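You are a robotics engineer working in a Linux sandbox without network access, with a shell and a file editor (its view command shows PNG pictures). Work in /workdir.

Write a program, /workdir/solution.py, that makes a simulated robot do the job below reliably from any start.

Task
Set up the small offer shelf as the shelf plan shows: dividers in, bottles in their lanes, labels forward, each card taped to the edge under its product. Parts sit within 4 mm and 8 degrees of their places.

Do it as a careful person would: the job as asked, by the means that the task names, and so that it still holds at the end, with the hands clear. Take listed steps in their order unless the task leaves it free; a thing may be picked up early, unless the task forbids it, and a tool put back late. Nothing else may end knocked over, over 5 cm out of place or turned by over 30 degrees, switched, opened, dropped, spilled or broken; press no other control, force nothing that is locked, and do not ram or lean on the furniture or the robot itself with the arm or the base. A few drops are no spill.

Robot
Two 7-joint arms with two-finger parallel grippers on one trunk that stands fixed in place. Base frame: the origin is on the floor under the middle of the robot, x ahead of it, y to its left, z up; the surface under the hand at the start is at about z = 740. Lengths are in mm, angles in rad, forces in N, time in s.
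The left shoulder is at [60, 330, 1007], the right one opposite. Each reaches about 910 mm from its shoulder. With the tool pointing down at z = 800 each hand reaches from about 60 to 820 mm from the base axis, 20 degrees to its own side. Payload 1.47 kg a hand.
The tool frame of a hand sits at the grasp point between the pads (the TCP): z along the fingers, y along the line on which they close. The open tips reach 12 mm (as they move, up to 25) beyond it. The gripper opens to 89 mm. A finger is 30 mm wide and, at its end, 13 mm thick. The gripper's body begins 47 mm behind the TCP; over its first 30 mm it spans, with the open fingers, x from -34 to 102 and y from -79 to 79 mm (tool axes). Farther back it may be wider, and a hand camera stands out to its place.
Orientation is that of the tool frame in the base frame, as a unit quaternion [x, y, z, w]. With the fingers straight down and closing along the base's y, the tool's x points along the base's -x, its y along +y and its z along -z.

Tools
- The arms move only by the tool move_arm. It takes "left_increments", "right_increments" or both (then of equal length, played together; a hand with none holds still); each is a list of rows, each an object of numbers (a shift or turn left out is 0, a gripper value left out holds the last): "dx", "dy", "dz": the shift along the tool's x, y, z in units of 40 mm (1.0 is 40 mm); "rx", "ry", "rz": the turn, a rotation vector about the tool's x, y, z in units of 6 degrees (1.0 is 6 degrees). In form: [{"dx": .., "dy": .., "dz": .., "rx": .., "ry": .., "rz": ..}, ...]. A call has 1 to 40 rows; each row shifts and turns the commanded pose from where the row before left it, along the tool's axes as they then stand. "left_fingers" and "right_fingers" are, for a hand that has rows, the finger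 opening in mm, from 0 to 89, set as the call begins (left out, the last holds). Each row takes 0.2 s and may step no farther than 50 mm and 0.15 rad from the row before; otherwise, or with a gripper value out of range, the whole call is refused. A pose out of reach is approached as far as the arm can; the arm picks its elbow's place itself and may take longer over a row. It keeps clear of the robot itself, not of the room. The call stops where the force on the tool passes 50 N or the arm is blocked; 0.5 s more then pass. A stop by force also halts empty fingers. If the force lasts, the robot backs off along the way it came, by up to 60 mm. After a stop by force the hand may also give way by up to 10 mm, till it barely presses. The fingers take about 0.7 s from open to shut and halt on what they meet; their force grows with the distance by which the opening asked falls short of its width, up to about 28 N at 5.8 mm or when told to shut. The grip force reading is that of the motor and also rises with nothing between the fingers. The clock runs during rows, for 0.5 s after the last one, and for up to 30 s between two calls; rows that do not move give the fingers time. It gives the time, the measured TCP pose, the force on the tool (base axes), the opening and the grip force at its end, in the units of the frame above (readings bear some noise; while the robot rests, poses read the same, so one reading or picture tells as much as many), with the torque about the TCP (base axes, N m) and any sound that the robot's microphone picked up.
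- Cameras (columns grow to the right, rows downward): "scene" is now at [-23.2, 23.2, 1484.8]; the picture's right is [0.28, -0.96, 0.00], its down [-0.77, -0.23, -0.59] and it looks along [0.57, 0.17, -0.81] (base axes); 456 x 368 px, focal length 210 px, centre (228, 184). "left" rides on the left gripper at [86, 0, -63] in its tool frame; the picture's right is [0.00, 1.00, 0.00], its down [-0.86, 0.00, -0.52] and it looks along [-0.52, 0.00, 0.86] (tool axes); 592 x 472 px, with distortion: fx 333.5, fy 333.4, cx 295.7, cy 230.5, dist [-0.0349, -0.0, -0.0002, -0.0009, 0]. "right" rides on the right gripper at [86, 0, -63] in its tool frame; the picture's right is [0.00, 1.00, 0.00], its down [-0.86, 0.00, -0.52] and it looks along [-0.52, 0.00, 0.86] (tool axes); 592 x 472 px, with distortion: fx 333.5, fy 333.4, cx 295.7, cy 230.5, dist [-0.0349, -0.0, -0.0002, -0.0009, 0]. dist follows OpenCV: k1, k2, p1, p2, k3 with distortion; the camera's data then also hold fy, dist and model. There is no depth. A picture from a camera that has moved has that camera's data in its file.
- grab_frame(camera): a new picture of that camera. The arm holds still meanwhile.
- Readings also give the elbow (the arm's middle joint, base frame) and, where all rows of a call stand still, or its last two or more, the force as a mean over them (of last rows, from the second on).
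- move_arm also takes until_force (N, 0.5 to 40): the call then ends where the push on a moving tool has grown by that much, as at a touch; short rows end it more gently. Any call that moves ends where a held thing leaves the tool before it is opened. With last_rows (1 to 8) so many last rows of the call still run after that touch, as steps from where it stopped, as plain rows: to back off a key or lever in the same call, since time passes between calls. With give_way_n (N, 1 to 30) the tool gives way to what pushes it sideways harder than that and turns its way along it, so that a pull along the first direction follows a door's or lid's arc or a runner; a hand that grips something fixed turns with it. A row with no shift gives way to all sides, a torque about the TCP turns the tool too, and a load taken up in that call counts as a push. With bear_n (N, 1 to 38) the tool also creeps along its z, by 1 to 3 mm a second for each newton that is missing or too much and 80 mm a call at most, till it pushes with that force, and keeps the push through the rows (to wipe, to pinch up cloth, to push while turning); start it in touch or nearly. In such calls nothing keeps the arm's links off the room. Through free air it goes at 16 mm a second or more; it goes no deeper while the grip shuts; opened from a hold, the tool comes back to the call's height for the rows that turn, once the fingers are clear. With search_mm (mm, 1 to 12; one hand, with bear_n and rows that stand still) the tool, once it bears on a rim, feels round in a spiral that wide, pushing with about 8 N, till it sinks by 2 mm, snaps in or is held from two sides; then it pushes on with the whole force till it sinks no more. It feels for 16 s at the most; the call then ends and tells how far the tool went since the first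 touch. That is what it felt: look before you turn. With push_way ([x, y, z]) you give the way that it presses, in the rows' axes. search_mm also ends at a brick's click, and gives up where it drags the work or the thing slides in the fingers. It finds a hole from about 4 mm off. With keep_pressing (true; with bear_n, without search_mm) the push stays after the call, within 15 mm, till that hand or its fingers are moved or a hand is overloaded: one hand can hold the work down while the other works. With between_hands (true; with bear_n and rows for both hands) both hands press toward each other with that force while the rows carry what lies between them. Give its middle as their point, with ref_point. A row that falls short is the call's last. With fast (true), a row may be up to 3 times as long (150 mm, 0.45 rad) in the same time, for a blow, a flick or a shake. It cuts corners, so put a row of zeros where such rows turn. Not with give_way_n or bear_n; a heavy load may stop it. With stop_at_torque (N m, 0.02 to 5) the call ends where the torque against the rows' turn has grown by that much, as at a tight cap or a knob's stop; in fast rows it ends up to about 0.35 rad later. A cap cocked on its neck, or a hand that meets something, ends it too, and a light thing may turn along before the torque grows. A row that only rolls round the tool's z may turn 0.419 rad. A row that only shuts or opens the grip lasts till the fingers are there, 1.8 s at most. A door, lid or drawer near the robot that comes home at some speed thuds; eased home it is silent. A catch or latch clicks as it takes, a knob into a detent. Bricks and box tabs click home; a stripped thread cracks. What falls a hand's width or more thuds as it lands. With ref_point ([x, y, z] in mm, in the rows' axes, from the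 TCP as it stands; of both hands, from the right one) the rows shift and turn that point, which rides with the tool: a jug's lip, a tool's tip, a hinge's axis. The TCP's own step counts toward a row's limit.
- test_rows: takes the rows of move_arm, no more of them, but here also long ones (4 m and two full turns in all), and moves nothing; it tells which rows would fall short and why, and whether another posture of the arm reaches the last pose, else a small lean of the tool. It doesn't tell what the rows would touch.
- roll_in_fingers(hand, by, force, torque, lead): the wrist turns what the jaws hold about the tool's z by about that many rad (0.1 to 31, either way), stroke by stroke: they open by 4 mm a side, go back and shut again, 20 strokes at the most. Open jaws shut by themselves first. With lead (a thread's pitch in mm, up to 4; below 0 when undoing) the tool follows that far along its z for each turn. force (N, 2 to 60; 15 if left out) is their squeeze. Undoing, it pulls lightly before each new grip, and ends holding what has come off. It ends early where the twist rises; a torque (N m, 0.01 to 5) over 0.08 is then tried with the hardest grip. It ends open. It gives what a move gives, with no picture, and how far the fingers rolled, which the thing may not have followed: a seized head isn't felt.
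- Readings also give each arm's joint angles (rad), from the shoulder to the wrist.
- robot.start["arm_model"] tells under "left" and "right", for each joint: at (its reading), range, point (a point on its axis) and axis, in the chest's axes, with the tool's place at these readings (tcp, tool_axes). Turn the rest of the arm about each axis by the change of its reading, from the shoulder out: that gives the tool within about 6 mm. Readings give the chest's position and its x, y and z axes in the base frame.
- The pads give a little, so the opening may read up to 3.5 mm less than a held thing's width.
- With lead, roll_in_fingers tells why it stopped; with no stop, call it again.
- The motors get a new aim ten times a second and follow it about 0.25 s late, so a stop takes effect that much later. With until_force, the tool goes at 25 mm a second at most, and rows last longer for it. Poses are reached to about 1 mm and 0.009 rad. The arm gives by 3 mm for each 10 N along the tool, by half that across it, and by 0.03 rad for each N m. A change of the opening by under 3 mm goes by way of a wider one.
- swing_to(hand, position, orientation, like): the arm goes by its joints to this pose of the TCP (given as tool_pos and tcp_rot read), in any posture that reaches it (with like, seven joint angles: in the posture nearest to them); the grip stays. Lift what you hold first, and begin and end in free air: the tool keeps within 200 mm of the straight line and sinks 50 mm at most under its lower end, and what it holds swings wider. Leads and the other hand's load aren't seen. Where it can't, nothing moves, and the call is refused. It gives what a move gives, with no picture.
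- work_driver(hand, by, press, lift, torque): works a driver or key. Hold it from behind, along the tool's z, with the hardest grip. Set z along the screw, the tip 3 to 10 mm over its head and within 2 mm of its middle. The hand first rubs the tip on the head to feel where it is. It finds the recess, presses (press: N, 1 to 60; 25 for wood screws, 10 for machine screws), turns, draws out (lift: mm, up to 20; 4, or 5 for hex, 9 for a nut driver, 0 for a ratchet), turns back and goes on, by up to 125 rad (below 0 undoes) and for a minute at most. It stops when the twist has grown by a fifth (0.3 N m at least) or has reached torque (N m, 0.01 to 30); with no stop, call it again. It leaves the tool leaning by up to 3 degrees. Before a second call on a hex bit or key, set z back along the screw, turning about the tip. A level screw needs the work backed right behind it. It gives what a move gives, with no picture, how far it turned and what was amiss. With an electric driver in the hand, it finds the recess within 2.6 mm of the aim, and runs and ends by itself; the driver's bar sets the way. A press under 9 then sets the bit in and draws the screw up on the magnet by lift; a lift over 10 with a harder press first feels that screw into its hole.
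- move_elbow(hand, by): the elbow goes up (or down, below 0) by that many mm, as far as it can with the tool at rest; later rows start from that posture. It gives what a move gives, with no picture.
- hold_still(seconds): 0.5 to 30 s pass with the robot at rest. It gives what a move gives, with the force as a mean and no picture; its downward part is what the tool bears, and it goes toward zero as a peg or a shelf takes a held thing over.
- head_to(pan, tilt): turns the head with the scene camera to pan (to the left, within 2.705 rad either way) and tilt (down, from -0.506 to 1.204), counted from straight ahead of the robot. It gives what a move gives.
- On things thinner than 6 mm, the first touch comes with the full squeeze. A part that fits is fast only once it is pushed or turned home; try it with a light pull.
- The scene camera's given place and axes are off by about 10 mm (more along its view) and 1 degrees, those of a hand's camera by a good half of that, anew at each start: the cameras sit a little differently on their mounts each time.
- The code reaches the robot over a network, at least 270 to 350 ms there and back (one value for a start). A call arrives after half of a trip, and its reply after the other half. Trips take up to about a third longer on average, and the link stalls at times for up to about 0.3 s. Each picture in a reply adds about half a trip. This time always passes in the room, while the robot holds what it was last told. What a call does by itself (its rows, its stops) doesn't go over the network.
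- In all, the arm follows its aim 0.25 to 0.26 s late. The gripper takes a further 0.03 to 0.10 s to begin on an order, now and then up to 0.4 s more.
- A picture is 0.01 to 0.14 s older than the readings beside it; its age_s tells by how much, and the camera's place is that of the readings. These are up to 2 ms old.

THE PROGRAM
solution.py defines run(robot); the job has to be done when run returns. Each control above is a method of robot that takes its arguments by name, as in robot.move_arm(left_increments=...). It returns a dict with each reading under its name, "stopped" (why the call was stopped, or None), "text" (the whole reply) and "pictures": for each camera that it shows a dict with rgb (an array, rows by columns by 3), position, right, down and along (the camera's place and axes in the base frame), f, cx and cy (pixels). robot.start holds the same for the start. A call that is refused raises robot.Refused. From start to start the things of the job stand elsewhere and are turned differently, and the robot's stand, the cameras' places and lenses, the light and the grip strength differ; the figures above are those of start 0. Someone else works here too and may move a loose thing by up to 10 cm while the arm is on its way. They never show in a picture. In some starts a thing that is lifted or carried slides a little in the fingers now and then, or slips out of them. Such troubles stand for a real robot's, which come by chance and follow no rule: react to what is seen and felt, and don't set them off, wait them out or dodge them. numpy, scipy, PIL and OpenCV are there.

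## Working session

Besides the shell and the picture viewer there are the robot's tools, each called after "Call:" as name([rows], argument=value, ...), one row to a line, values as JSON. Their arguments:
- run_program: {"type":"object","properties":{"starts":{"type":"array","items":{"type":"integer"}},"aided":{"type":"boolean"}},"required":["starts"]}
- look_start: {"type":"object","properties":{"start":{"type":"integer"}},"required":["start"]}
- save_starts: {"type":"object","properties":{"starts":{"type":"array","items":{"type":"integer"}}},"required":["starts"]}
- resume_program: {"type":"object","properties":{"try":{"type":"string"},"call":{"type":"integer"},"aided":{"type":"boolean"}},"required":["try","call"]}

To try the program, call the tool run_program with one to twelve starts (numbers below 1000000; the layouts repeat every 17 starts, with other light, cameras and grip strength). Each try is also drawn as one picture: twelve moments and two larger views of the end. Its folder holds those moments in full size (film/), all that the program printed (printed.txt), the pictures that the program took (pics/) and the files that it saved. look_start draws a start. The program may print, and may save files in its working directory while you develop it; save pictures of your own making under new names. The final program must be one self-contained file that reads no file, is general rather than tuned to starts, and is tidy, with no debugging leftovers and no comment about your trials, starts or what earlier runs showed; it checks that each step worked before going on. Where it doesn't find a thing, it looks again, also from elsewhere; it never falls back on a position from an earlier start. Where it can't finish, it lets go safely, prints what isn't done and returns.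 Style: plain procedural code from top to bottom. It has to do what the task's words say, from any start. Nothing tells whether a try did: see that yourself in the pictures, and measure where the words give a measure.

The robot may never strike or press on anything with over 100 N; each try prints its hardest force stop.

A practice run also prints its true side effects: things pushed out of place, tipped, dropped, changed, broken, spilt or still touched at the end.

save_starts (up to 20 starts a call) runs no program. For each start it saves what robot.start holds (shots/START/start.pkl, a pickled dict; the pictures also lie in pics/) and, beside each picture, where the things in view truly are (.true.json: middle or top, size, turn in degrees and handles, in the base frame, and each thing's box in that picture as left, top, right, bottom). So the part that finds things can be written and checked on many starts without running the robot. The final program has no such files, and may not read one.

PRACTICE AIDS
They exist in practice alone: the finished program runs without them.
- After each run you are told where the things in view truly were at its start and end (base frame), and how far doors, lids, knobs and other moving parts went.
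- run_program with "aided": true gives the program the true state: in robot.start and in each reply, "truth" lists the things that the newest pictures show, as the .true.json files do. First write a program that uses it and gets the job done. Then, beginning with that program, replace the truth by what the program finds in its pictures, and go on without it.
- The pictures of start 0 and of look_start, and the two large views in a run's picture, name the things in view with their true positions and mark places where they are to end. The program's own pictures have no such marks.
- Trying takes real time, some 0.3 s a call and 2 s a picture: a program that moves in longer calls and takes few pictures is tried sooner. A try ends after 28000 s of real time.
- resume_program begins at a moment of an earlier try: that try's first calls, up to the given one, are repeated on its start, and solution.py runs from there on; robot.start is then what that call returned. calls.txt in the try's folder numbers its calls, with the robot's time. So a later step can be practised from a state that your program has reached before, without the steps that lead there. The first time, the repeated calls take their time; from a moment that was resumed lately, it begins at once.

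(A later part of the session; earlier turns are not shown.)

```bash
cd /workdir; ls; ls src dev runs; wc -l src/*.py; cat build.sh
```

```text
__pycache__
build.sh
dev
pics
runs
shots
solution.py
src
start0
t_truth.py
dev:
aided_run.py
base0.py
cal0.npy
cam0.py
ed.py
fake.py
fit_label.py
fit_shape.py
fit_shape2.py
kin0.py
lib.py
mk_labels.py
mont.py
mot0.py
only_survey.py
plan_all.sh
src_ctx8_start
survey_run.py
t1.py
t2.py
t3.py
t_all.py
t_cal.py
t_card.py
t_confirm.py
t_fall.py
t_gap.py
t_hand.py
t_label.py
t_lean.py
t_moved.py
t_plan.py
t_survey.py
t_table.py
tail_log.py
x1.py
x_base.py
x_drop.py
x_glue.py
x_glue2.py
x_hand.py
x_touch.py

runs:
002_start1
003_start0
004_start0
005_start0
006_start0
007_start0
008_start0
009_start0
010_start0
011_start0
012_start0
013_start0
013_start13
013_start2
014_start0
014_start1
014_start4
015_start0
015_start1
015_start4
016_start10
016_start11
016_start13
016_start14
016_start16
016_start2
016_start3
016_start5
016_start6
016_start7
016_start8
016_start9
017_start0
017_start6
018_start0
018_start6
019_start0
019_start1
020_start17
020_start18
021_start10
021_start11
021_start12
021_start13
021_start2
021_start3
021_start4
021_start5
021_start6
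021_start7
021_start8
021_start9
022_start0
023_start19
023_start20
023_start22
023_start25
023_start27
023_start28
023_start29
023_start30
024_start28
025_start28
026_start34
026_start35
026_start38
026_start40
026_start41
026_start42
026_start43
026_start45

src:
a_base.py
b_arm.py
c_motion.py
d_camera.py
e_shelf.py
f_colour.py
g_fit.py
g_hunt.py
h_plan.py
i_handle.py
j_job.py
    92 src/a_base.py
   100 src/b_arm.py
   296 src/c_motion.py
   121 src/d_camera.py
   123 src/e_shelf.py
   146 src/f_colour.py
   145 src/g_fit.py
   323 src/g_hunt.py
   308 src/h_plan.py
   286 src/i_handle.py
   168 src/j_job.py
  2108 total
#!/bin/bash
# build.sh extra-files... : joins src/*.py and the given files into solution.py
cd /workdir && cat src/[a-z]_*.py "$@" > solution.py && python3 -m py_compile solution.py && wc -l solution.py
```

```bash
cd /workdir; cat src/a_base.py src/b_arm.py src/c_motion.py
```

```text
"""Sets up the offer shelf: dividers into the slots, bottles into the lanes, cards onto the edge.

Lengths are in mm. A pose is a 4 x 4 matrix in the base frame. The shelf's frame lies in the middle
of the deck's front edge, with x to the back, y to the left and z up. A thing's frame has the same
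axes once the thing is in its place; it lies in a bottle's foot and in a plate's top edge.
"""
import functools
import itertools
from types import SimpleNamespace

import cv2
import numpy as np
from scipy.ndimage import gaussian_filter1d
from scipy.optimize import least_squares
from scipy.sparse.csgraph import dijkstra
from scipy.spatial import KDTree
from scipy.spatial.transform import Rotation

HANDS = ("left", "right")
SIDE = {"left": 1, "right": -1}
OTHER = {"left": "right", "right": "left"}
PRODUCTS = ("floor wash", "surface cleaner", "bath cleaner", "toilet gel")

TABLE_Z = 740.0
DECK_HEIGHT = 104.4
DECK_DEPTH, DECK_HALF, POST_HALF = 148.9, 238.0, 242.0
PITCH, SLOT_X = 108.0, 78.0

world = SimpleNamespace()


# ---------------------------------------------------------------- geometry

def unit(vector):
    return np.asarray(vector, float) / np.linalg.norm(vector)


def wrap(angle):
    return (angle + np.pi) % (2 * np.pi) - np.pi


def shift(x, y, z):
    pose = np.eye(4)
    pose[:3, 3] = x, y, z
    return pose


def turn(x, y, z):
    pose = np.eye(4)
    pose[:3, :3] = cv2.Rodrigues(np.array([x, y, z], float))[0]
    return pose


def upright(x, y, z, yaw):
    return shift(x, y, z) @ turn(0, 0, yaw)


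def inverse(pose):
    return np.linalg.inv(pose)


def apply(pose, points):
    return np.asarray(points, float) @ pose[:3, :3].T + pose[:3, 3]


def rotation_vector(pose):
    return Rotation.from_matrix(pose[:3, :3]).as_rotvec()


def yaw_of(pose):
    return np.arctan2(pose[1, 0] - pose[0, 1], pose[0, 0] + pose[1, 1])


def tilt_of(pose):
    return np.arccos(np.clip(pose[2, 2], -1, 1))


def distance(first, second):
    return np.linalg.norm(first[:3, 3] - second[:3, 3])


def angle_between(first, second):
    return np.linalg.norm(rotation_vector(inverse(first) @ second))


def grid(*axes):
    return np.stack(np.meshgrid(*axes, indexing="ij"), -1).reshape(-1, len(axes)).astype(float)


DOWN = turn(np.pi, 0, 0)


# ---------------------------------------------------------------- the arms' reach

def load_arms(start):
    chest = np.eye(4)
    chest[:3, :3], chest[:3, 3] = np.transpose(start["chest axes"]), start["chest position"]
    world.arm = {}
    for hand in HANDS:
        model = start["arm_model"][hand]
        axes = np.array([unit(chest[:3, :3] @ axis) for axis in model["axis"]])
        tool = turn(*Rotation.from_matrix(chest[:3, :3] @ np.transpose(model["tool_axes"])).as_rotvec())
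        tool[:3, 3] = apply(chest, model["tcp"])
        points = apply(chest, model["point"])
        cross = np.array([np.cross(np.eye(3), axis) for axis in axes])
        world.arm[hand] = SimpleNamespace(
            zero=np.array(model["at"]), limits=np.transpose(model["range"]), points=points, axes=axes,
            cross=cross, cross2=cross @ cross, tool=tool, shoulder=points[0])


def forward(hand, joints):
    """The tool's pose, and a point on each joint's axis with that axis."""
    arm = world.arm[hand]
    angles = (joints - arm.zero)[:, None, None]
    turns = np.eye(3) + np.sin(angles) * arm.cross + (1 - np.cos(angles)) * arm.cross2
    links = np.tile(np.eye(4), (7, 1, 1))
    links[:, :3, :3], links[:, :3, 3] = turns, arm.points - (turns @ arm.points[..., None])[..., 0]
    for i in range(1, 7):
        links[i] = links[i - 1] @ links[i]
    points = (links[:, :3, :3] @ arm.points[..., None])[..., 0] + links[:, :3, 3]
    return links[6] @ arm.tool, points, (links[:, :3, :3] @ arm.axes[..., None])[..., 0]


def solve_joints(hand, pose, joints, spare=0.06):
    """The joints nearest to the given ones that reach the pose, or None."""
    low, high = world.arm[hand].limits
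    for _ in range(25):
        tool, points, axes = forward(hand, joints)
        miss = np.concatenate([pose[:3, 3] - tool[:3, 3], 200 * cv2.Rodrigues(pose[:3, :3] @ tool[:3, :3].T)[0][:, 0]])
        if miss @ miss < 0.25:
            return joints if np.all((joints > low + spare) & (joints < high - spare)) else None
        jacobian = np.vstack([np.cross(axes, tool[:3, 3] - points).T, 200 * axes.T])
        step = jacobian.T @ np.linalg.solve(jacobian @ jacobian.T + 25 * np.eye(6), miss)
        joints = joints + step * min(1, 0.35 / np.abs(step).max())
    return None


def bearing(hand, point):
    way = point - world.arm[hand].shoulder
    return np.arctan2(way[1], way[0])


def lean_and_roll(hand, pose):
    """The tool's lean from straight down, and its roll from the camera facing away from the shoulder."""
    axis = np.array([pose[1, 2], -pose[0, 2], 0])
    size = np.linalg.norm(axis)
    lean = axis / max(size, 1e-9) * np.arctan2(size, -pose[2, 2])
    side = turn(*-lean)[:3, :3] @ pose[:3, 0]
    return lean, wrap(np.arctan2(side[1], side[0]) - bearing(hand, pose[:3, 3] - 200 * pose[:3, 2]))


def stretch(hand, pose):
    """How far the wrist is from the shoulder; the straight arm spans 649 mm."""
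    way = pose[:3, 3] - 247 * pose[:3, 2] - world.arm[hand].shoulder
    along = way @ pose[:3, 2]
    return np.hypot(along, np.sqrt(max(way @ way - along ** 2, 0)) - 76)


def easy_joints(hand, pose):
    """The joints that reach the pose with the elbow up, well within their ranges, or None."""
    roll = lean_and_roll(hand, pose)[1]
    if not 190 < stretch(hand, pose) < 644 or abs(roll) > 2.75:
        return None
    guess = [-SIDE[hand] * bearing(hand, pose[:3, 3] - 200 * pose[:3, 2]), 0.2, 0, 1.6, 0, 1.3, SIDE[hand] * roll]
    joints = solve_joints(hand, pose, np.array(guess), spare=0.25)
    return joints if joints is not None and 0.3 < joints[5] < 2.7 and abs(joints[4]) < 1.7 else None


def between(hand, start, goal, step=40.0):
    """Poses along the straight line, rolling the way round that the last joint allows."""
    (lean0, roll0), (lean1, roll1) = lean_and_roll(hand, start), lean_and_roll(hand, goal)
    yaw0 = roll0 + bearing(hand, start[:3, 3] - 200 * start[:3, 2])
    yaw1 = roll1 + bearing(hand, goal[:3, 3] - 200 * goal[:3, 2])
    if abs(wrap(yaw1 - yaw0)) < 0.3:
        yaw1 = yaw0 + wrap(yaw1 - yaw0)
    count = int(max(distance(start, goal) / step, (np.linalg.norm(lean1 - lean0) + abs(yaw1 - yaw0)) / 0.13)) + 1
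    return [shift(*(start[:3, 3] * (1 - t) + goal[:3, 3] * t)) @ turn(*(lean0 * (1 - t) + lean1 * t))
            @ turn(0, 0, yaw0 * (1 - t) + yaw1 * t) @ DOWN for t in np.arange(1, count + 1) / count]


def follow(hand, poses, joints):
    """The joints that the arm goes through along the poses, or None where it cannot follow."""
    track = []
    for pose in poses:
        after = solve_joints(hand, pose, joints) if stretch(hand, pose) < 647 else None
        if after is None or np.abs(after - joints).max() > 0.45:
            return None
        joints = after
        track.append(joints)
    return track


# ---------------------------------------------------------------- room to move in

def box(pose, low, high):
    low, high = np.array(low, float), np.array(high, float)
    return pose @ shift(*(low + high) / 2), np.abs(high - low) / 2


def boxes_of(thing, pose):
    if thing.kind == "bottle":
        return [box(pose, (-18.5, -27, 0), (18.5, 27, 122)), box(pose, (-13.5, -13.5, 122), (13.5, 13.5, 153))]
    if thing.kind == "divider":
        return [box(pose, (-2.5, -55.5, -55), (2.5, 55.5, 0))]
    return [box(pose, (-0.5, -45, -64), (0.5, 45, 0))]


def shelf_boxes():
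    return [box(world.shelf, low, high) for low, high in (
        ((0, -POST_HALF, -DECK_HEIGHT), (DECK_DEPTH, POST_HALF, 0)), ((145, -DECK_HALF, 38), (150, DECK_HALF, 59)),
        ((122, -POST_HALF, 0), (151, -222, 63)), ((122, 222, 0), (151, POST_HALF, 63)))]


def as_room(boxes):
    return np.array([inverse(pose) for pose, _ in boxes]), np.array([half for _, half in boxes])


def loose_boxes(without=None):
    """The plan and the things whose places are known, apart from those in the hands."""
    found = [] if world.plan is None else [box(world.plan, (-3, -213, -34), (60, 213, 270))]
    for thing in world.things:
        if thing.pose is not None and all(thing is not left_out for left_out in (without, *world.load.values())):
            found += boxes_of(thing, thing.pose)
    return found


def scenery(without=None):
    """The table, the robot's neck, the shelf, the wall behind it and all that is known to stand about."""
    base = np.eye(4)
    found = [box(base, (-500, -1200, 0), (1500, 1200, TABLE_Z)), box(base, (-90, -60, 0), (30, 60, 1600))]
    if world.shelf is not None:
        found += shelf_boxes() + [box(world.shelf, (500, -900, -99), (600, 900, 900))]
    return found + world.stands + loose_boxes(without)


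def obstacles(without=None):
    """Everything that an arm must not touch, with the space that it has not yet seen into."""
    return as_room(scenery(without) + world.unseen)


def hand_boxes(hand):
    tool, half = pose_of(hand), world.reading[hand + "_width"] / 2
    return [box(tool, (-16, side * half, -30), (16, side * (half + 14), 26)) for side in (-1, 1)] + [
        box(tool, low, high) for low, high in (
            ((-18, -half - 34, -50), (18, half + 34, -20)), ((-38, -54, -290), (38, 54, -44)),
            ((-10, -88, -88), (10, 88, -42)), ((-58, -19, -130), (112, 19, -62)))]


def hand_balls(opening):
    """The gripper with its camera as balls: x, y, z and radius in the tool's frame."""
    half, link = opening / 2, -17 - opening / 6
    side = np.vstack([
        grid((-9, 9), (half + 6.5,), (18,), (7,)), grid((-9, 9), (half + 8,), (6, -7, -20), (7,)),
        grid((0,), (half + 23, half + 34.5), (link,), (6,)), [(0, half + 32, link - 15, 9)],
        grid((0,), (half + 19,), (-36, -55), (15,)), grid((-18, 0, 18), (43.5,), (-53.5,), (7,)),
        grid((-13, 13), (10, 32), (-58.5,), (12,)), grid((0,), (20,), (-80, -105), (32,)), [(0, 14, -145, 38)]])
    return np.vstack([side, side * (1, -1, 1, 1), grid((0,), (0,), (-195, -240), (48,)),
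                      [(-37, 0, -93, 23), (-37, 0, -110, 22), (94, 0, -81, 23), (58, 0, -110, 20)]])


def thing_balls(thing, pose=np.eye(4)):
    """Points all over a thing, as balls of no size."""
    if thing.kind == "bottle":
        points = rings(tuple((z, 18.7, 27.3) for z in range(0, 116, 23)) + CAP[:2])[::5]
    else:
        middle, half = boxes_of(thing, np.eye(4))[0]
        points = apply(middle, grid((-1, 1), np.linspace(-1, 1, 5), np.linspace(-1, 1, 4)) * half)
    return np.pad(apply(pose, points), ((0, 0), (0, 1)))


def carried(balls, poses):
    poses = np.asarray(poses)
    centres = balls[:, :3] @ poses[:, :3, :3].transpose(0, 2, 1) + poses[:, None, :3, 3]
    return np.concatenate([centres, np.broadcast_to(balls[:, 3:], centres.shape[:2] + (1,))], -1)


def link_balls(hand, joints):
    points = forward(hand, joints)[1]
    centres = np.vstack([np.linspace(points[1], points[3], 5)[1:], np.linspace(points[3], points[4], 7)[1:]])
    return np.pad(centres, ((0, 0), (0, 1)), constant_values=58)


def other_arm(hand):
    other = OTHER[hand]
    stand = [np.append(world.arm[other].shoulder - (0, 0, down), 70) for down in (0, 100, 200)]
    return np.vstack([stand, link_balls(other, joints_of(other)), carried(balls_of(other), [pose_of(other)])[0]])


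def balls_of(hand):
    balls = hand_balls(max(world.reading[hand + "_width"], world.opening[hand]))
    return balls if world.load[hand] is None else np.vstack([balls, thing_balls(world.load[hand], inverse(world.grasp[hand].pose))])


def gaps(balls, room, arm=None):
    """How far each ball is from the nearest obstacle; the other arm counts as 30 mm thicker than it is."""
    x, y, z, radius = flat = balls.reshape(-1, 4).T.astype(np.float32)
    frames, halves = (part.astype(np.float32) for part in room)
    beyond = [np.abs(frames[:, i, :3] @ flat[:3] + frames[:, i, 3:]) - halves[:, i, None] for i in range(3)]
    gap = np.sqrt(sum(np.maximum(each, 0) ** 2 for each in beyond).min(0))
    if arm is not None:
        ax, ay, az, thick = arm.T.astype(np.float32)[..., None]
        gap = np.minimum(gap, (np.sqrt((x - ax) ** 2 + (y - ay) ** 2 + (z - az) ** 2) - thick - 30).min(0))
    return (gap - radius).reshape(balls.shape[:-1])


def depths(eye, ways, room):
    """How far along each way from the eye, in its own lengths, the first obstacle lies."""
    start = (room[0][:, :3, :3] @ eye + room[0][:, :3, 3]).astype(np.float32)
    enter, leave = -np.inf, np.inf
    for i in range(3):
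        way = room[0][:, i, :3].astype(np.float32) @ ways.T.astype(np.float32) + 1e-9
        near, far = ((side * room[1][:, i] - start[:, i]).astype(np.float32)[:, None] / way for side in (-1, 1))
        enter, leave = np.maximum(enter, np.minimum(near, far)), np.minimum(leave, np.maximum(near, far))
    return np.where((enter < leave) & (leave > 0), enter, 1e4).min(0)


def in_sight(eye, points, room):
    return depths(eye, points - eye, room) > 0.985


def within_reach(hand, pose, pivot, leans=range(0, 46, 5), limit=630):
    """The pose, leaned about the pivot (a point of the tool) until the arm reaches it; or None."""
    point = apply(pose, pivot)
    way = bearing(hand, point)
    for lean in np.radians(leans):
        leaned = shift(*point) @ turn(lean * np.sin(way), -lean * np.cos(way), 0) @ shift(*-point) @ pose
        if stretch(hand, leaned) < limit:
            return leaned
    return None


def detours(hand, start, goal, pivot, hazard):
    """Lists of poses to go by: the shortest first, counting each stretch of the pivot's way by the hazard there."""
    rng = np.random.default_rng(0)
    ends = [apply(pose, pivot) for pose in (start, goal)]
    middle = between(hand, start, goal)
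    middle = middle[(len(middle) - 1) // 2]
    ways = []
    for i in range(400 if hazard is None else 1200):
        level = np.interp(rng.random() ** (1 if hazard is None else 3), (0, 1), (max(ends[0][2], ends[1][2]), 1230))
        stray = rng.normal(size=(3, 2)) * np.array([[40], [130], [40]]) * (rng.random((3, 1)) < (i > 20) * 0.5)
        vias = [shift(*offset, level - apply(pose, pivot)[2]) @ pose for pose, offset in zip((start, middle, goal), stray)]
        vias = [via for via, kept in zip(vias, rng.random(3) < 0.8) if kept and i]
        points = np.array([ends[0]] + [apply(via, pivot) for via in vias] + [ends[1]])
        weights = 1 if hazard is None else hazard(np.linspace(points[:-1], points[1:], 12).reshape(-1, 3)).reshape(12, -1).mean(0)
        ways.append(((weights * np.linalg.norm(np.diff(points, axis=0), axis=1)).sum() + 15 * len(vias), vias))
    for _, vias in sorted(ways, key=lambda way: way[0]):
        vias = [within_reach(hand, via, pivot) for via in vias]
        if all(via is not None for via in vias):
            yield vias


def route(hand, start, goal, joints, balls, room, step, hazard=None, pivot=None):
    """Poses from start to goal that the arm can follow with 25 mm to spare, or nearly as much as the ends leave."""
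    arm = other_arm(hand)
    pivot = np.array([0, 0, balls[:, 2].max()]) if pivot is None else pivot
    ends = carried(balls, [start, goal])
    at_ends = gaps(ends, room, arm).min(1)
    at_ends = np.minimum(0.75 * at_ends, at_ends - 1)
    for_links = np.minimum(15, gaps(link_balls(hand, joints), room, arm) - 10)

    def free(poses):
        swept = carried(balls, poses)
        gone = np.linalg.norm(swept[:, None, :, :2] - ends[..., :2], axis=3)
        return np.all(gaps(swept, room, arm) >= np.minimum(25, (at_ends[:, None] + 0.1 * gone).min(1)))

    for vias in itertools.islice(detours(hand, start, goal, pivot, hazard), 400):
        legs = list(itertools.pairwise([start, *vias, goal]))
        poses = [pose for leg in legs for pose in between(hand, *leg, step)]
        if min(np.hypot(*(pose[:2, 3] - world.arm[hand].shoulder[:2])) for pose in poses) < 150 or not free(poses[::3]):
            continue
        track = follow(hand, poses, joints) if free([pose for leg in legs for pose in between(hand, *leg, 10)]) else None
        if track and np.all(gaps(np.array([link_balls(hand, q) for q in track]), room, arm) > for_links):
            return poses
    return None


# ---------------------------------------------------------------- moving

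def pose_of(hand):
    pose = shift(*world.reading[hand + "_tool_pos"])
    pose[:3, :3] = Rotation.from_quat(world.reading[hand + "_tcp_rot"]).as_matrix()
    return pose


def joints_of(hand):
    return np.array(world.reading[hand + "_joint angles"], float)


def play(hand, poses, fingers=None, rest=2, **options):
    """Moves the hand through the poses; gives why it was stopped, or None."""
    rows = []
    for pose in poses:
        step = inverse(world.aim[hand]) @ pose
        values = np.concatenate([step[:3, 3] / 40, rotation_vector(step) / np.radians(6)])
        rows.append(dict(zip(("dx", "dy", "dz", "rx", "ry", "rz"), map(float, values))))
        world.aim[hand] = pose
    rows += [{"dx": 0.0}] * rest
    if fingers is not None:
        options[hand + "_fingers"] = world.opening[hand] = float(fingers)
    for first in range(0, len(rows), 40):
        world.reading = world.robot.move_arm(**{hand + "_increments": rows[first:first + 40]}, **options)
        stopped = world.reading["stopped"] or ("out of reach" if "out of reach" in world.reading["text"] else None)
        if stopped:
            world.aim[hand] = pose_of(hand)
            return stopped
    return None


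def glide(hand, goal, step=20.0, **options):
    return play(hand, between(hand, world.aim[hand], goal, step), **options)


def nudge(hand, way, step=20.0, **options):
    return glide(hand, shift(*way) @ world.aim[hand], step, **options)


def set_fingers(hand, opening):
    play(hand, [], opening, rest=2 + int(abs(opening - world.reading[hand + "_width"]) / 22))


def settle(hand, goal, within=0.7):
    """Corrects the aim until the measured pose is the goal."""
    for gain in (1, 0.8, 0.7, 0.6, 0.5, 0.5):
        miss = goal[:3, 3] - pose_of(hand)[:3, 3]
        twist = rotation_vector(goal @ inverse(pose_of(hand)))
        if np.linalg.norm(miss) < within and np.linalg.norm(twist) < 0.008:
            return
        aim = turn(*gain * twist) @ world.aim[hand]
        aim[:3, 3] = world.aim[hand][:3, 3] + gain * miss
        must(glide(hand, aim, 10.0))


def must(stopped):
    if stopped:
        raise RuntimeError(f"a move was stopped: {stopped}")


def straighten_arm(hand):
    """Brings the elbow back up and the joints back toward the middle of their ranges, where they have drifted."""
    pose, joints = pose_of(hand), joints_of(hand)
    easy = easy_joints(hand, pose)
    if easy is None or np.abs(easy - joints).max() < 0.55:
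        return
    swept = carried(balls_of(hand), [forward(hand, q)[0] for q in np.linspace(joints, easy, 12)])
    if world.load[hand] is None and gaps(swept, obstacles(), other_arm(hand)).min() > 55:
        try:
            world.reading = world.robot.swing_to(
                hand=hand, position=pose[:3, 3].tolist(), like=easy.tolist(),
                orientation=Rotation.from_matrix(pose[:3, :3]).as_quat().tolist())
        except world.robot.Refused:
            pass
    if forward(hand, easy)[1][3, 2] - forward(hand, joints_of(hand))[1][3, 2] > 20:
        world.reading = world.robot.move_elbow(hand=hand, by=300)
    world.aim[hand] = pose_of(hand)


def way_to(hand, goal, fingers=None):
    balls = balls_of(hand) if fingers is None else np.vstack([balls_of(hand), hand_balls(fingers)])
    step = 45.0 if world.load[hand] is None else 20.0
    return route(hand, world.aim[hand], goal, joints_of(hand), balls, obstacles(), step)


def travel(hand, goal, fingers=None):
    """Takes the hand to the goal, clear of everything known."""
    poses = way_to(hand, goal, fingers)
    if poses is None:
        straighten_arm(hand)
        poses = way_to(hand, goal, fingers)
    if poses is None:
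        raise RuntimeError(f"the {hand} hand finds no free way")
    must(play(hand, poses, fingers, rest=3))


def park_pose(hand):
    return shift(380, SIDE[hand] * 560, 1130) @ turn(0, 0, SIDE[hand] * 0.6) @ DOWN


def is_parked(hand):
    return distance(world.aim[hand], park_pose(hand)) < 10


def park(hand):
    if not is_parked(hand):
        travel(hand, park_pose(hand))
        straighten_arm(hand)
```

```bash
cd /workdir; cat src/d_camera.py src/e_shelf.py src/f_colour.py
```

```text
# ---------------------------------------------------------------- cameras

LENS = shift(86, 0, -63) @ turn(0, -0.5439, 0) @ turn(0, 0, np.pi / 2)


def mounted(view, error):
    """The view with its camera's place corrected by the mount's error (mm, then 1/300 rad)."""
    pose = view.given @ shift(*error[:3]) @ turn(*error[3:] / 300)
    return SimpleNamespace(**{**vars(view), "pose": pose, "eye": pose[:3, 3]})


def project(view, points):
    local = (np.asarray(points, float) - view.eye) @ view.pose[:3, :3]
    x, y = (local[..., i] / np.maximum(local[..., 2], 1e-3) for i in (0, 1))
    k1, k2, p1, p2, k3 = view.distortion
    r2 = np.minimum(x * x + y * y, 3)
    radial = 1 + r2 * (k1 + r2 * (k2 + r2 * k3))
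    return np.stack([x * radial + 2 * p1 * x * y + p2 * (r2 + 2 * x * x),
                     y * radial + 2 * p2 * x * y + p1 * (r2 + 2 * y * y)], -1) * view.focal + view.centre


def sample(image, pixels, smooth=cv2.INTER_LINEAR):
    """The image's values at the pixels; 0 outside it."""
    flat = np.clip(pixels, -9, 9999).astype(np.float32).reshape(-1, 2)
    rows = np.pad(flat, ((0, -len(flat) % 256 or 256), (0, 0))).reshape(-1, 256, 2)
    values = cv2.remap(image, rows, None, smooth).reshape((-1,) + image.shape[2:])
    return values[:len(flat)].reshape(pixels.shape[:-1] + image.shape[2:])


def paint(mask, view, points, value):
    corners = np.clip(project(view, points), -3000, 3000).astype(np.int32)
    cv2.fillConvexPoly(mask, cv2.convexHull(corners), value)


def make_view(camera, picture):
    """A picture with its camera, a mask without the hand's own fingers, and the other hand's boxes."""
    given = shift(*picture["position"])
    given[:3, :3] = Rotation.from_matrix(np.column_stack([picture[k] for k in ("right", "down", "along")])).as_matrix()
    rgb = picture["rgb"].astype(np.float32)
    view = mounted(SimpleNamespace(
        camera=camera, given=given, rgb=rgb, features={}, focal=np.array([picture["f"], picture.get("fy", picture["f"])]),
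        centre=np.array([picture["cx"], picture["cy"]]), distortion=np.array(picture.get("dist", np.zeros(5)), float),
        clear=np.pad(np.ones((rgb.shape[0] - 8, rgb.shape[1] - 8), np.float32), 4), hand=[]), world.mount[camera])
    if camera in HANDS:
        view.hand, opening = hand_boxes(OTHER[camera]), world.reading[camera + "_width"]
        view.clear[-40:] = 0
        tip = 26 - 12.5 * (opening / 89) ** 3
        for side, (inner, outer, short) in itertools.product((-1, 1), ((-1, 12, 0), (3, 22, 28), (6, 46 - opening / 8, 52))):
            finger = grid((-16, 16), side * (opening / 2 + np.array([inner, outer])), (-55, tip - short))
            paint(view.clear, view, apply(pose_of(camera), finger), 0)
    return view


def photograph(camera):
    view = make_view(camera, world.robot.grab_frame(camera=camera)["pictures"][camera])
    return view if world.shelf is None else balance(view)


def screens(view, thing=None):
    """What can hide the thing in the view."""
    return as_room(scenery(thing) + view.hand)


def viewpoints(hand, eyes, target, roll=None):
    """Free poses of the hand from which its camera looks at the target, at most one for each eye."""
    room, arm, balls = obstacles(), other_arm(hand), balls_of(hand)
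    wanted = 0.5 * lean_and_roll(hand, world.aim[hand])[1] if roll is None else roll
    for eye in eyes:
        along = unit(target - eye)
        right = unit(np.cross(along, (0.01, 1, 0.1)))
        camera = shift(*eye)
        camera[:3, :3] = np.column_stack([right, np.cross(along, right), along])
        options = []
        for spin in np.radians(np.arange(0, 360, 15)):
            pose = camera @ turn(0, 0, spin) @ inverse(LENS)
            lean, rolled = lean_and_roll(hand, pose)
            if stretch(hand, pose) < 632 and np.hypot(*(pose[:2, 3] - world.arm[hand].shoulder[:2])) > 220:
                options.append((abs(rolled - wanted) + max(np.linalg.norm(lean) - 0.9, 0) * 3, pose))
        for _, pose in sorted(options, key=lambda option: option[0]):
            joints = easy_joints(hand, pose)
            if joints is not None and gaps(np.vstack([carried(balls, [pose])[0], link_balls(hand, joints)]), room, arm).min() > 30:
                yield pose
                break


def look_from(hand, eyes, target, roll=None):
    """A view of the target from the first of the eyes that the hand's camera gets to; None if there is none."""
    for pose in itertools.islice(viewpoints(hand, eyes, target, roll), 4):
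        poses = way_to(hand, pose)
        if poses is not None:
            must(play(hand, poses, rest=3))
            view = photograph(hand)
            straighten_arm(hand)
            return view
    return None


def look(hand, eye, target, roll=None):
    """A view of the target from the eye, or from as near to it as the hand gets; None if it gets nowhere."""
    return look_from(hand, np.linspace(eye, world.arm[hand].shoulder + (300, 0, 200), 16), target, roll)


def look_at_face(hand, thing, pose, away, shunned=()):
    """A view of a thing's face (a card's front), as square and as little hidden as can be had, from a new side."""
    spots = apply(pose, {"bottle": grid((0,), (-15, 15), (25, 50, 75)), "divider": grid((0,), (-50, 50), (-5, -35)),
                         "card": grid((0,), (-40, 0, 40), (-5, -40))}[thing.kind])
    room, target, options = as_room(scenery(thing) + hand_boxes(OTHER[hand])), spots.mean(0), []
    for azimuth, height in np.radians(grid(range(0, 360, 20), (25, 35, 45, 55, 65, 80))):
        way = np.array([np.cos(azimuth) * np.cos(height), np.sin(azimuth) * np.cos(height), np.sin(height)])
        facing = -way @ pose[:3, 0] if thing.kind == "card" else abs(way @ pose[:3, 0])
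        eye = target + away * way
        if facing > 0.25 and all(np.linalg.norm(eye - view.eye) > 100 for view in shunned):
            shown = in_sight(eye, spots, room).mean()
            options.append((min(facing, 0.65) * shown ** 2 - np.linalg.norm(eye - world.aim[hand][:3, 3]) / 3000, eye))
    return look_from(hand, [eye for _, eye in sorted(options, key=lambda option: -option[0])], target)


def on_shelf(*point):
    return apply(world.shelf, point)


# ---------------------------------------------------------------- fitting outlines to pictures

BRIGHTER, DARKER, ANY, DARK_LINE = range(4)


def stroke(start, end, outward, look, spacing=6.0):
    """An edge as rows of: a point, the way along it, the way out across it, and how it looks from inside out."""
    start, end = np.array(start, float), np.array(end, float)
    points = np.linspace(start, end, max(2, round(np.linalg.norm(end - start) / spacing)))
    return np.hstack([points, np.tile([*unit(end - start), *outward, look], (len(points), 1))])


def find_edges(view, pose, outline, reach, colour=None):
    """Where the picture shows the outline, with the colour inside it: (the points seen, their pixels, the normals there)."""
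    points = apply(pose, outline[:, :3])
    pixels = project(view, points)
    along = project(view, points + outline[:, 3:6] @ pose[:3, :3].T) - pixels
    along /= np.maximum(np.linalg.norm(along, axis=1, keepdims=True), 1e-9)
    normals = along[:, ::-1] * (-1, 1)
    normals *= np.sign(((project(view, points + outline[:, 6:9] @ pose[:3, :3].T) - pixels) * normals).sum(1))[:, None]
    steps = np.arange(-reach - 3, reach + 3.01, 0.25)
    across = pixels[:, None] + steps[:, None] * normals[:, None]
    profile = np.mean([sample(view.rgb, across + k * along[:, None], cv2.INTER_CUBIC) for k in (-2, -1, 0, 1, 2)], 0)
    profile /= np.maximum(profile.mean((1, 2), keepdims=True), 0) + 20
    slope = gaussian_filter1d(profile, 3, axis=1, order=1) * 4
    answers = [slope.mean(2), -slope.mean(2), np.sqrt((slope ** 2).mean(2)),
               gaussian_filter1d(profile.mean(2), 4, axis=1, order=2) * 40]
    answer = np.choose(outline[:, 9:].astype(int), answers)[:, 12:-12]
    steps, rows = steps[12:-12], np.arange(len(outline))
    peaks = (answer[:, 1:-1] > answer[:, :-2]) & (answer[:, 1:-1] >= answer[:, 2:])
    merit = np.minimum(answer[:, 1:-1], 0.25) * peaks * np.exp(-0.5 * (steps[1:-1] / reach) ** 2)
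    if colour is not None:
        shown = sample(feature(view, colour), across) / 255
        inside = np.max([shown[:, 13 - k:-13 - k] for k in (4, 8, 12)], 0)
        merit *= np.clip(0.35 + inside - 0.8 * shown[:, 23:-3], 0.1, 1)
    best = merit.argmax(1) + 1
    before, peak, after = (answer[rows, best + k] for k in (-1, 0, 1))
    offset = steps[best] + 0.125 * (before - after) / np.minimum(before - 2 * peak + after, -1e-9)
    seen = (merit.max(1) > 0.012) & (sample(view.clear, across[:, [8, -9]]).min(1) > 0.99)
    return outline[seen, :3], (pixels + normals * offset[:, None])[seen], normals[seen]


def visible(view, pose, outline, room=None):
    points = apply(pose, outline[:, :3])
    shown = sample(view.clear, project(view, points)) > 0.99
    return outline[shown if room is None else shown & in_sight(view.eye, points, room)]


def misses(view, pose, edges):
    points, pixels, normals = edges
    return ((project(view, apply(pose, points)) - pixels) * normals).sum(1)


# ---------------------------------------------------------------- the shelf

def shelf_outline(eye):
    """The shelf's edges that show from the eye, in its own frame."""
    parts = [stroke((28, y, 0), (125, y, 0), (0, side, 0), BRIGHTER, 8)
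             for side in (-1, 1) for y in PITCH * np.arange(-2, 3) + side * 3.7]
    parts += [stroke((x, -205, z), (x, 205, z), outward, look, 8) for x, z, outward, look, shown in (
        (0, 0, (-1, 0, 0), BRIGHTER, eye[0] > 5), (DECK_DEPTH, 0, (1, 0, 0), BRIGHTER, eye[0] < 140),
        (21.2, 0, (1, 0, 0), DARK_LINE, True), (146.9, 40.9, (0, 0, -1), BRIGHTER, eye[0] < 100)) if shown]
    return np.vstack(parts)


def spot_shelf(view, near, span):
    """The shelf's rough pose within the span round a pose: a blue deck with five dark slots. None if there is none."""
    logs = np.log(view.rgb + 8)
    blue = logs[..., 2] - logs[..., 0]
    grey = logs.mean(2)
    xs, ys = np.arange(-60, 200, 3.0), np.arange(-279, 280, 3.0)
    x, y = np.meshgrid(xs, ys, indexing="ij")
    deck = (x > 0) & (x < DECK_DEPTH) & (np.abs(y) < DECK_HALF)
    around = (x < -30) | (x > DECK_DEPTH) | (np.abs(y) > DECK_HALF + 12)
    slots = deck & (x > 21) & (x < 135) & (np.abs(wrap(y / PITCH * 2 * np.pi)) < 0.2)
    best = (0.25, None)
    for yaw in np.radians(np.arange(-span[1], span[1] + 1, 2)):
        frame = near @ turn(0, 0, yaw)
        wide = [np.arange(axis[0] - span[0], axis[-1] + span[0] + 1, 3.0) for axis in (xs, ys)]
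        pixels = project(view, apply(frame, grid(*wide, (0,)))).reshape(len(wide[0]), len(wide[1]), 2)
        seen = sample(view.clear, pixels) > 0.99
        flat_blue, flat_grey = sample(blue, pixels), sample(grey, pixels)
        blueness = np.clip((flat_blue - np.percentile(flat_blue[seen], 25) - 0.1) * 5, 0, 1)
        lines = np.clip((cv2.blur(flat_grey, (9, 1)) - flat_grey) * 3, 0, 1)
        score = sum(cv2.matchTemplate((image * seen).astype(np.float32), pattern.astype(np.float32), cv2.TM_CCORR)
                    for image, pattern in ((blueness, deck / deck.sum() - around / around.sum()), (lines, slots / slots.sum())))
        row, column = np.unravel_index(score.argmax(), score.shape)
        if score.max() > best[0]:
            best = (score.max(), frame @ shift(3 * row - span[0], 3 * column - span[0], 0))
    return best[1]


def fit_shelf(views, start):
    """Fits the shelf's pose and the errors of both camera mounts: (share of its edges seen, pose, errors)."""
    def placed(values):
        errors = dict(zip(HANDS, (values[4:10], values[10:])))
        return start @ upright(*values[:3], values[3] / 300), [mounted(view, errors[view.camera]) for view in views]

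    def residuals(values):
        shelf, moved = placed(values)
        return np.concatenate([misses(view, shelf, edges) for view, edges in zip(moved, found)] + [values / slack])

    values, slack = np.zeros(16), np.array([15, 15, 3] + [15] * 13)
    for reach in (14, 10, 7, 5, 3, 2, 2):
        shelf, moved = placed(values)
        shown = [visible(view, shelf, shelf_outline(apply(inverse(shelf), view.eye))) for view in moved]
        found = [find_edges(view, shelf, outline, reach) for view, outline in zip(moved, shown)]
        values = least_squares(residuals, values, loss="cauchy", f_scale=max(0.4, reach / 4), max_nfev=12).x
    return np.sum(np.abs(residuals(values)) < 0.8) / (sum(map(len, shown)) + 50), placed(values)[0], values[4:]


def calibrate(views):
    """Sets the shelf's pose and the errors of the camera mounts from the views. False if they do not agree on them."""
    fits = [fit_shelf(views, world.shelf @ shift(x, 0, 0)) for x in (0, -12, -24, 12)]
    world.dbg = [round(f[0], 2) for f in fits]
    share, shelf, errors = max(fits, key=lambda each: each[0])
    if share < 0.58:
        return False
    world.shelf = shelf
    world.mount.update(left=errors[:6], right=errors[6:])
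    return True


# ---------------------------------------------------------------- colours, and searching by them

TABLE_COLOUR = np.array([180, 175, 155], np.float32)

# Hue in degrees, saturation and brightness as ranges, in a picture balanced to the table's colour.
COLOURS = {
    "floor wash": ((20, 35), (0.60, 1), (50, 400)), "floor wash cap": ((5, 28), (0.17, 0.58), (35, 150)),
    "surface cleaner": ((102, 152), (0.12, 0.42), (80, 400)), "surface cleaner cap": ((140, 176), (0.2, 0.65), (30, 135)),
    "bath cleaner": ((-48, -12), (0.27, 1), (30, 400)), "bath cleaner cap": ((24, 41), (0.19, 0.42), (185, 400)),
    "toilet gel": ((174, 200), (0.45, 1), (30, 400)), "toilet gel cap": ((35, 47), (0.55, 1), (140, 400)),
    "floor wash card": ((20, 38), (0.22, 1), (70, 400)), "surface cleaner card": ((88, 136), (0.12, 0.4), (40, 400)),
    "bath cleaner card": ((-40, 10), (0.08, 1), (30, 400)), "toilet gel card": ((154, 200), (0.1, 1), (25, 400)),
    "header": ((85, 140), (0.2, 0.7), (20, 110)), "yellow": ((50, 66), (0.5, 1), (70, 400)),
}


def balance(view):
    """Scales the view's colours so that the table has its usual one."""
    points = on_shelf(0, 0, 0) + grid(range(-160, 440, 12), range(-640, 380, 12), (-DECK_HEIGHT,))
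    pixels = project(view, points)
    colours = sample(view.rgb, pixels[(sample(view.clear, pixels) > 0.99) & in_sight(view.eye, points, screens(view))])
    known = world.cast.get(view.camera)
    if known is not None:
        colours = colours[np.abs(np.log((colours + 1) / (colours[:, 1:2] + 1) / known)).max(1) < 0.07]
    if len(colours) > 60:
        table = np.percentile(colours, 65, axis=0)
        world.cast.setdefault(view.camera, table / table[1])
    else:
        table = world.cast.get(view.camera, TABLE_COLOUR / 175) * np.percentile(view.rgb[..., 1], 70)
    view.rgb = (view.rgb * TABLE_COLOUR / table).astype(np.float32)
    return view


def within(values, bounds, soft):
    return np.clip(np.minimum(values - bounds[0], bounds[1] + soft * (bounds[1] == 1) - values) / soft + 0.5, 0, 1)


def feature(view, name):
    """A picture, 0 to 255, of how well each pixel answers to the name."""
    if name not in view.features:
        rgb = cv2.GaussianBlur(view.rgb, (0, 0), 0.7) + 1
        hue, saturation, value = cv2.split(cv2.cvtColor(rgb, cv2.COLOR_RGB2HSV))
        if name in ("white line", "white patch"):
            blue, reach = rgb[..., 2], 17 if name == "white line" else 111
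            around = cv2.morphologyEx(cv2.medianBlur(blue, 5), cv2.MORPH_OPEN, np.ones((reach, reach), np.uint8))
            image = np.clip((0.92 - around / blue) / 0.12, 0, 1) * np.clip((blue - 130) / 50, 0, 1)
            image *= np.clip((0.15 - saturation) / 0.06, 0, 1)
        elif name == "ink":
            image = np.clip((175 - rgb[..., 2]) / 80, 0, 1)
        else:
            hues, saturations, values = COLOURS[name]
            image = (within((hue + 90) % 360 - 90, hues, (hues[1] - hues[0]) / 3) * within(saturation, saturations, 0.08)
                     * within(value, values, 25))
        view.features[name] = (255 * image).astype(np.uint8)
    return view.features[name]


def unexplained(view, room, known):
    """The view with the depth to which each pixel sees freely: none where it shows one of the known boxes."""
    pixels = grid(*(np.arange(1.5, size, 4) for size in view.clear.shape))[:, ::-1]
    rays = cv2.undistortPoints((pixels - view.centre)[:, None] / view.focal, np.eye(3), view.distortion)[:, 0]
    rays = np.pad(rays, ((0, 0), (0, 1)), constant_values=1) @ view.pose[:3, :3].T
    depth = depths(view.eye, rays, room)
    if known:
        depth[depths(view.eye, rays, as_room(known)) < depth + 1] = 0
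    depth = depth.reshape(len(view.clear) // 4, -1).repeat(4, 0).repeat(4, 1)
    return SimpleNamespace(**{**vars(view), "depth": (depth + 8) * (view.clear > 0.99)})


def likeness(views, pattern, poses):
    """How well each pose fits the pattern: rows of a feature, its weight, its points and the side it shows on, or 0."""
    score = np.zeros(len(poses))
    for name, weight, points, side in pattern:
        spots = np.asarray(points, float) @ poses[:, :3, :3].transpose(0, 2, 1) + poses[:, None, :3, 3]
        total, count = np.zeros((2, *spots.shape[:2]), np.float32)
        for view in views:
            pixels, away = project(view, spots), (spots - view.eye) @ view.pose[:3, 2]
            seen = (sample(view.depth, pixels, cv2.INTER_NEAREST) > away) & (away > 20)
            if side:
                way = view.eye - poses[:, :3, 3]
                seen &= (side * (way * poses[:, :3, 0]).sum(1) > 0.2 * np.linalg.norm(way, axis=1))[:, None]
            total += seen * sample(feature(view, name), pixels) / 255
            count += seen
        score += weight * (total / np.maximum(count, 1 if side else min(len(views), 2))).mean(1)
    return score


def strayed(pose, steps):
    """The pose shifted and turned in its own frame by each row of steps."""
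    moves = np.tile(np.eye(4), (len(steps), 1, 1))
    moves[:, :3, 3], moves[:, :3, :3] = steps[:, :3], Rotation.from_rotvec(steps[:, 3:]).as_matrix()
    return pose @ moves


def best_poses(views, pattern, poses, spread, count):
    """The likeliest few of the poses that differ from each other, each improved by trying others round it."""
    rng, found = np.random.default_rng(0), []
    scores = np.concatenate([likeness(views, pattern, part) for part in np.array_split(poses, len(poses) // 4000 + 1)])
    middle = np.mean([np.mean(points, 0) for _, _, points, _ in pattern], 0)
    for _ in range(count):
        pose = poses[scores.argmax()]
        apart = np.linalg.norm((poses - pose)[:, :3] @ np.append(middle, 1), axis=1)
        scores[(apart < 22) & (np.abs(poses[:, :3, 0] @ pose[:3, 0]) > 0.7)] = -9
        for scale in (1, 0.7, 0.5, 0.3):
            steps = np.vstack([np.zeros(6), rng.normal(size=(120, 6)) * spread * scale])
            trials = strayed(pose @ shift(*middle), steps) @ shift(*-middle)
            likely = likeness(views, pattern, trials)
            pose = trials[likely.argmax()]
        found.append((likely.max(), pose))
    return sorted(found, key=lambda each: -each[0])


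def placed_at(spots, attitudes):
    poses = np.tile(attitudes, (len(spots), 1, 1, 1))
    poses[:, :, :3, 3] += spots[:, None]
    return poses.reshape(-1, 4, 4)


# ---------------------------------------------------------------- the plan

PLAN_LEAN, PLAN_PITCH = 0.436, 88.0


def read_plan(views):
    """Finds the plan behind the shelf and reads its products from left to right. False if it cannot be read."""
    def drawn(ys, heights):
        return apply(turn(0, PLAN_LEAN, 0), grid((0,), np.ravel(ys), heights))

    lanes = PLAN_PITCH * (1.5 - np.arange(4))
    pattern = [("ink", 0.5, drawn(np.add.outer(lanes, (-26, -10, 14)), (156, 168)), 0),
               ("ink", -0.5, drawn(np.add.outer(PLAN_PITCH * np.arange(-2, 3), (-16, 4)), (156, 168)), 0),
               ("ink", 0.5, np.vstack([drawn((-187, 187), (8, 30)), drawn(lanes, (84,))]), 0),
               ("ink", -0.5, drawn((-201, -172, -60, 60, 172, 201), (8, 30)), 0)]
    views = [unexplained(view, as_room(shelf_boxes()), []) for view in views]
    poses = world.shelf @ placed_at(grid(range(200, 380, 8), range(-200, 201, 8), (0,)),
                                    [turn(0, 0, yaw) for yaw in np.radians(range(-24, 25, 4))])
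    score, pose = best_poses(views, pattern, poses, np.array([5, 5, 0, 0, 0, 0.04]), 6)[0]
    shown = np.array([[likeness(views, [(product, 1, drawn(y + np.arange(-24, 15, 4), range(154, 173, 4)), 0)], pose[None])[0]
                       for product in PRODUCTS] for y in lanes])
    *_, rival, order = sorted(itertools.permutations(range(4)), key=lambda each: shown[range(4), each].sum())
    if score < 0.3 or shown[range(4), order].sum() < shown[range(4), rival].sum() + 0.35:
        return False
    world.plan, world.lanes = pose @ turn(0, PLAN_LEAN, 0), [PRODUCTS[i] for i in order]
    return True
```

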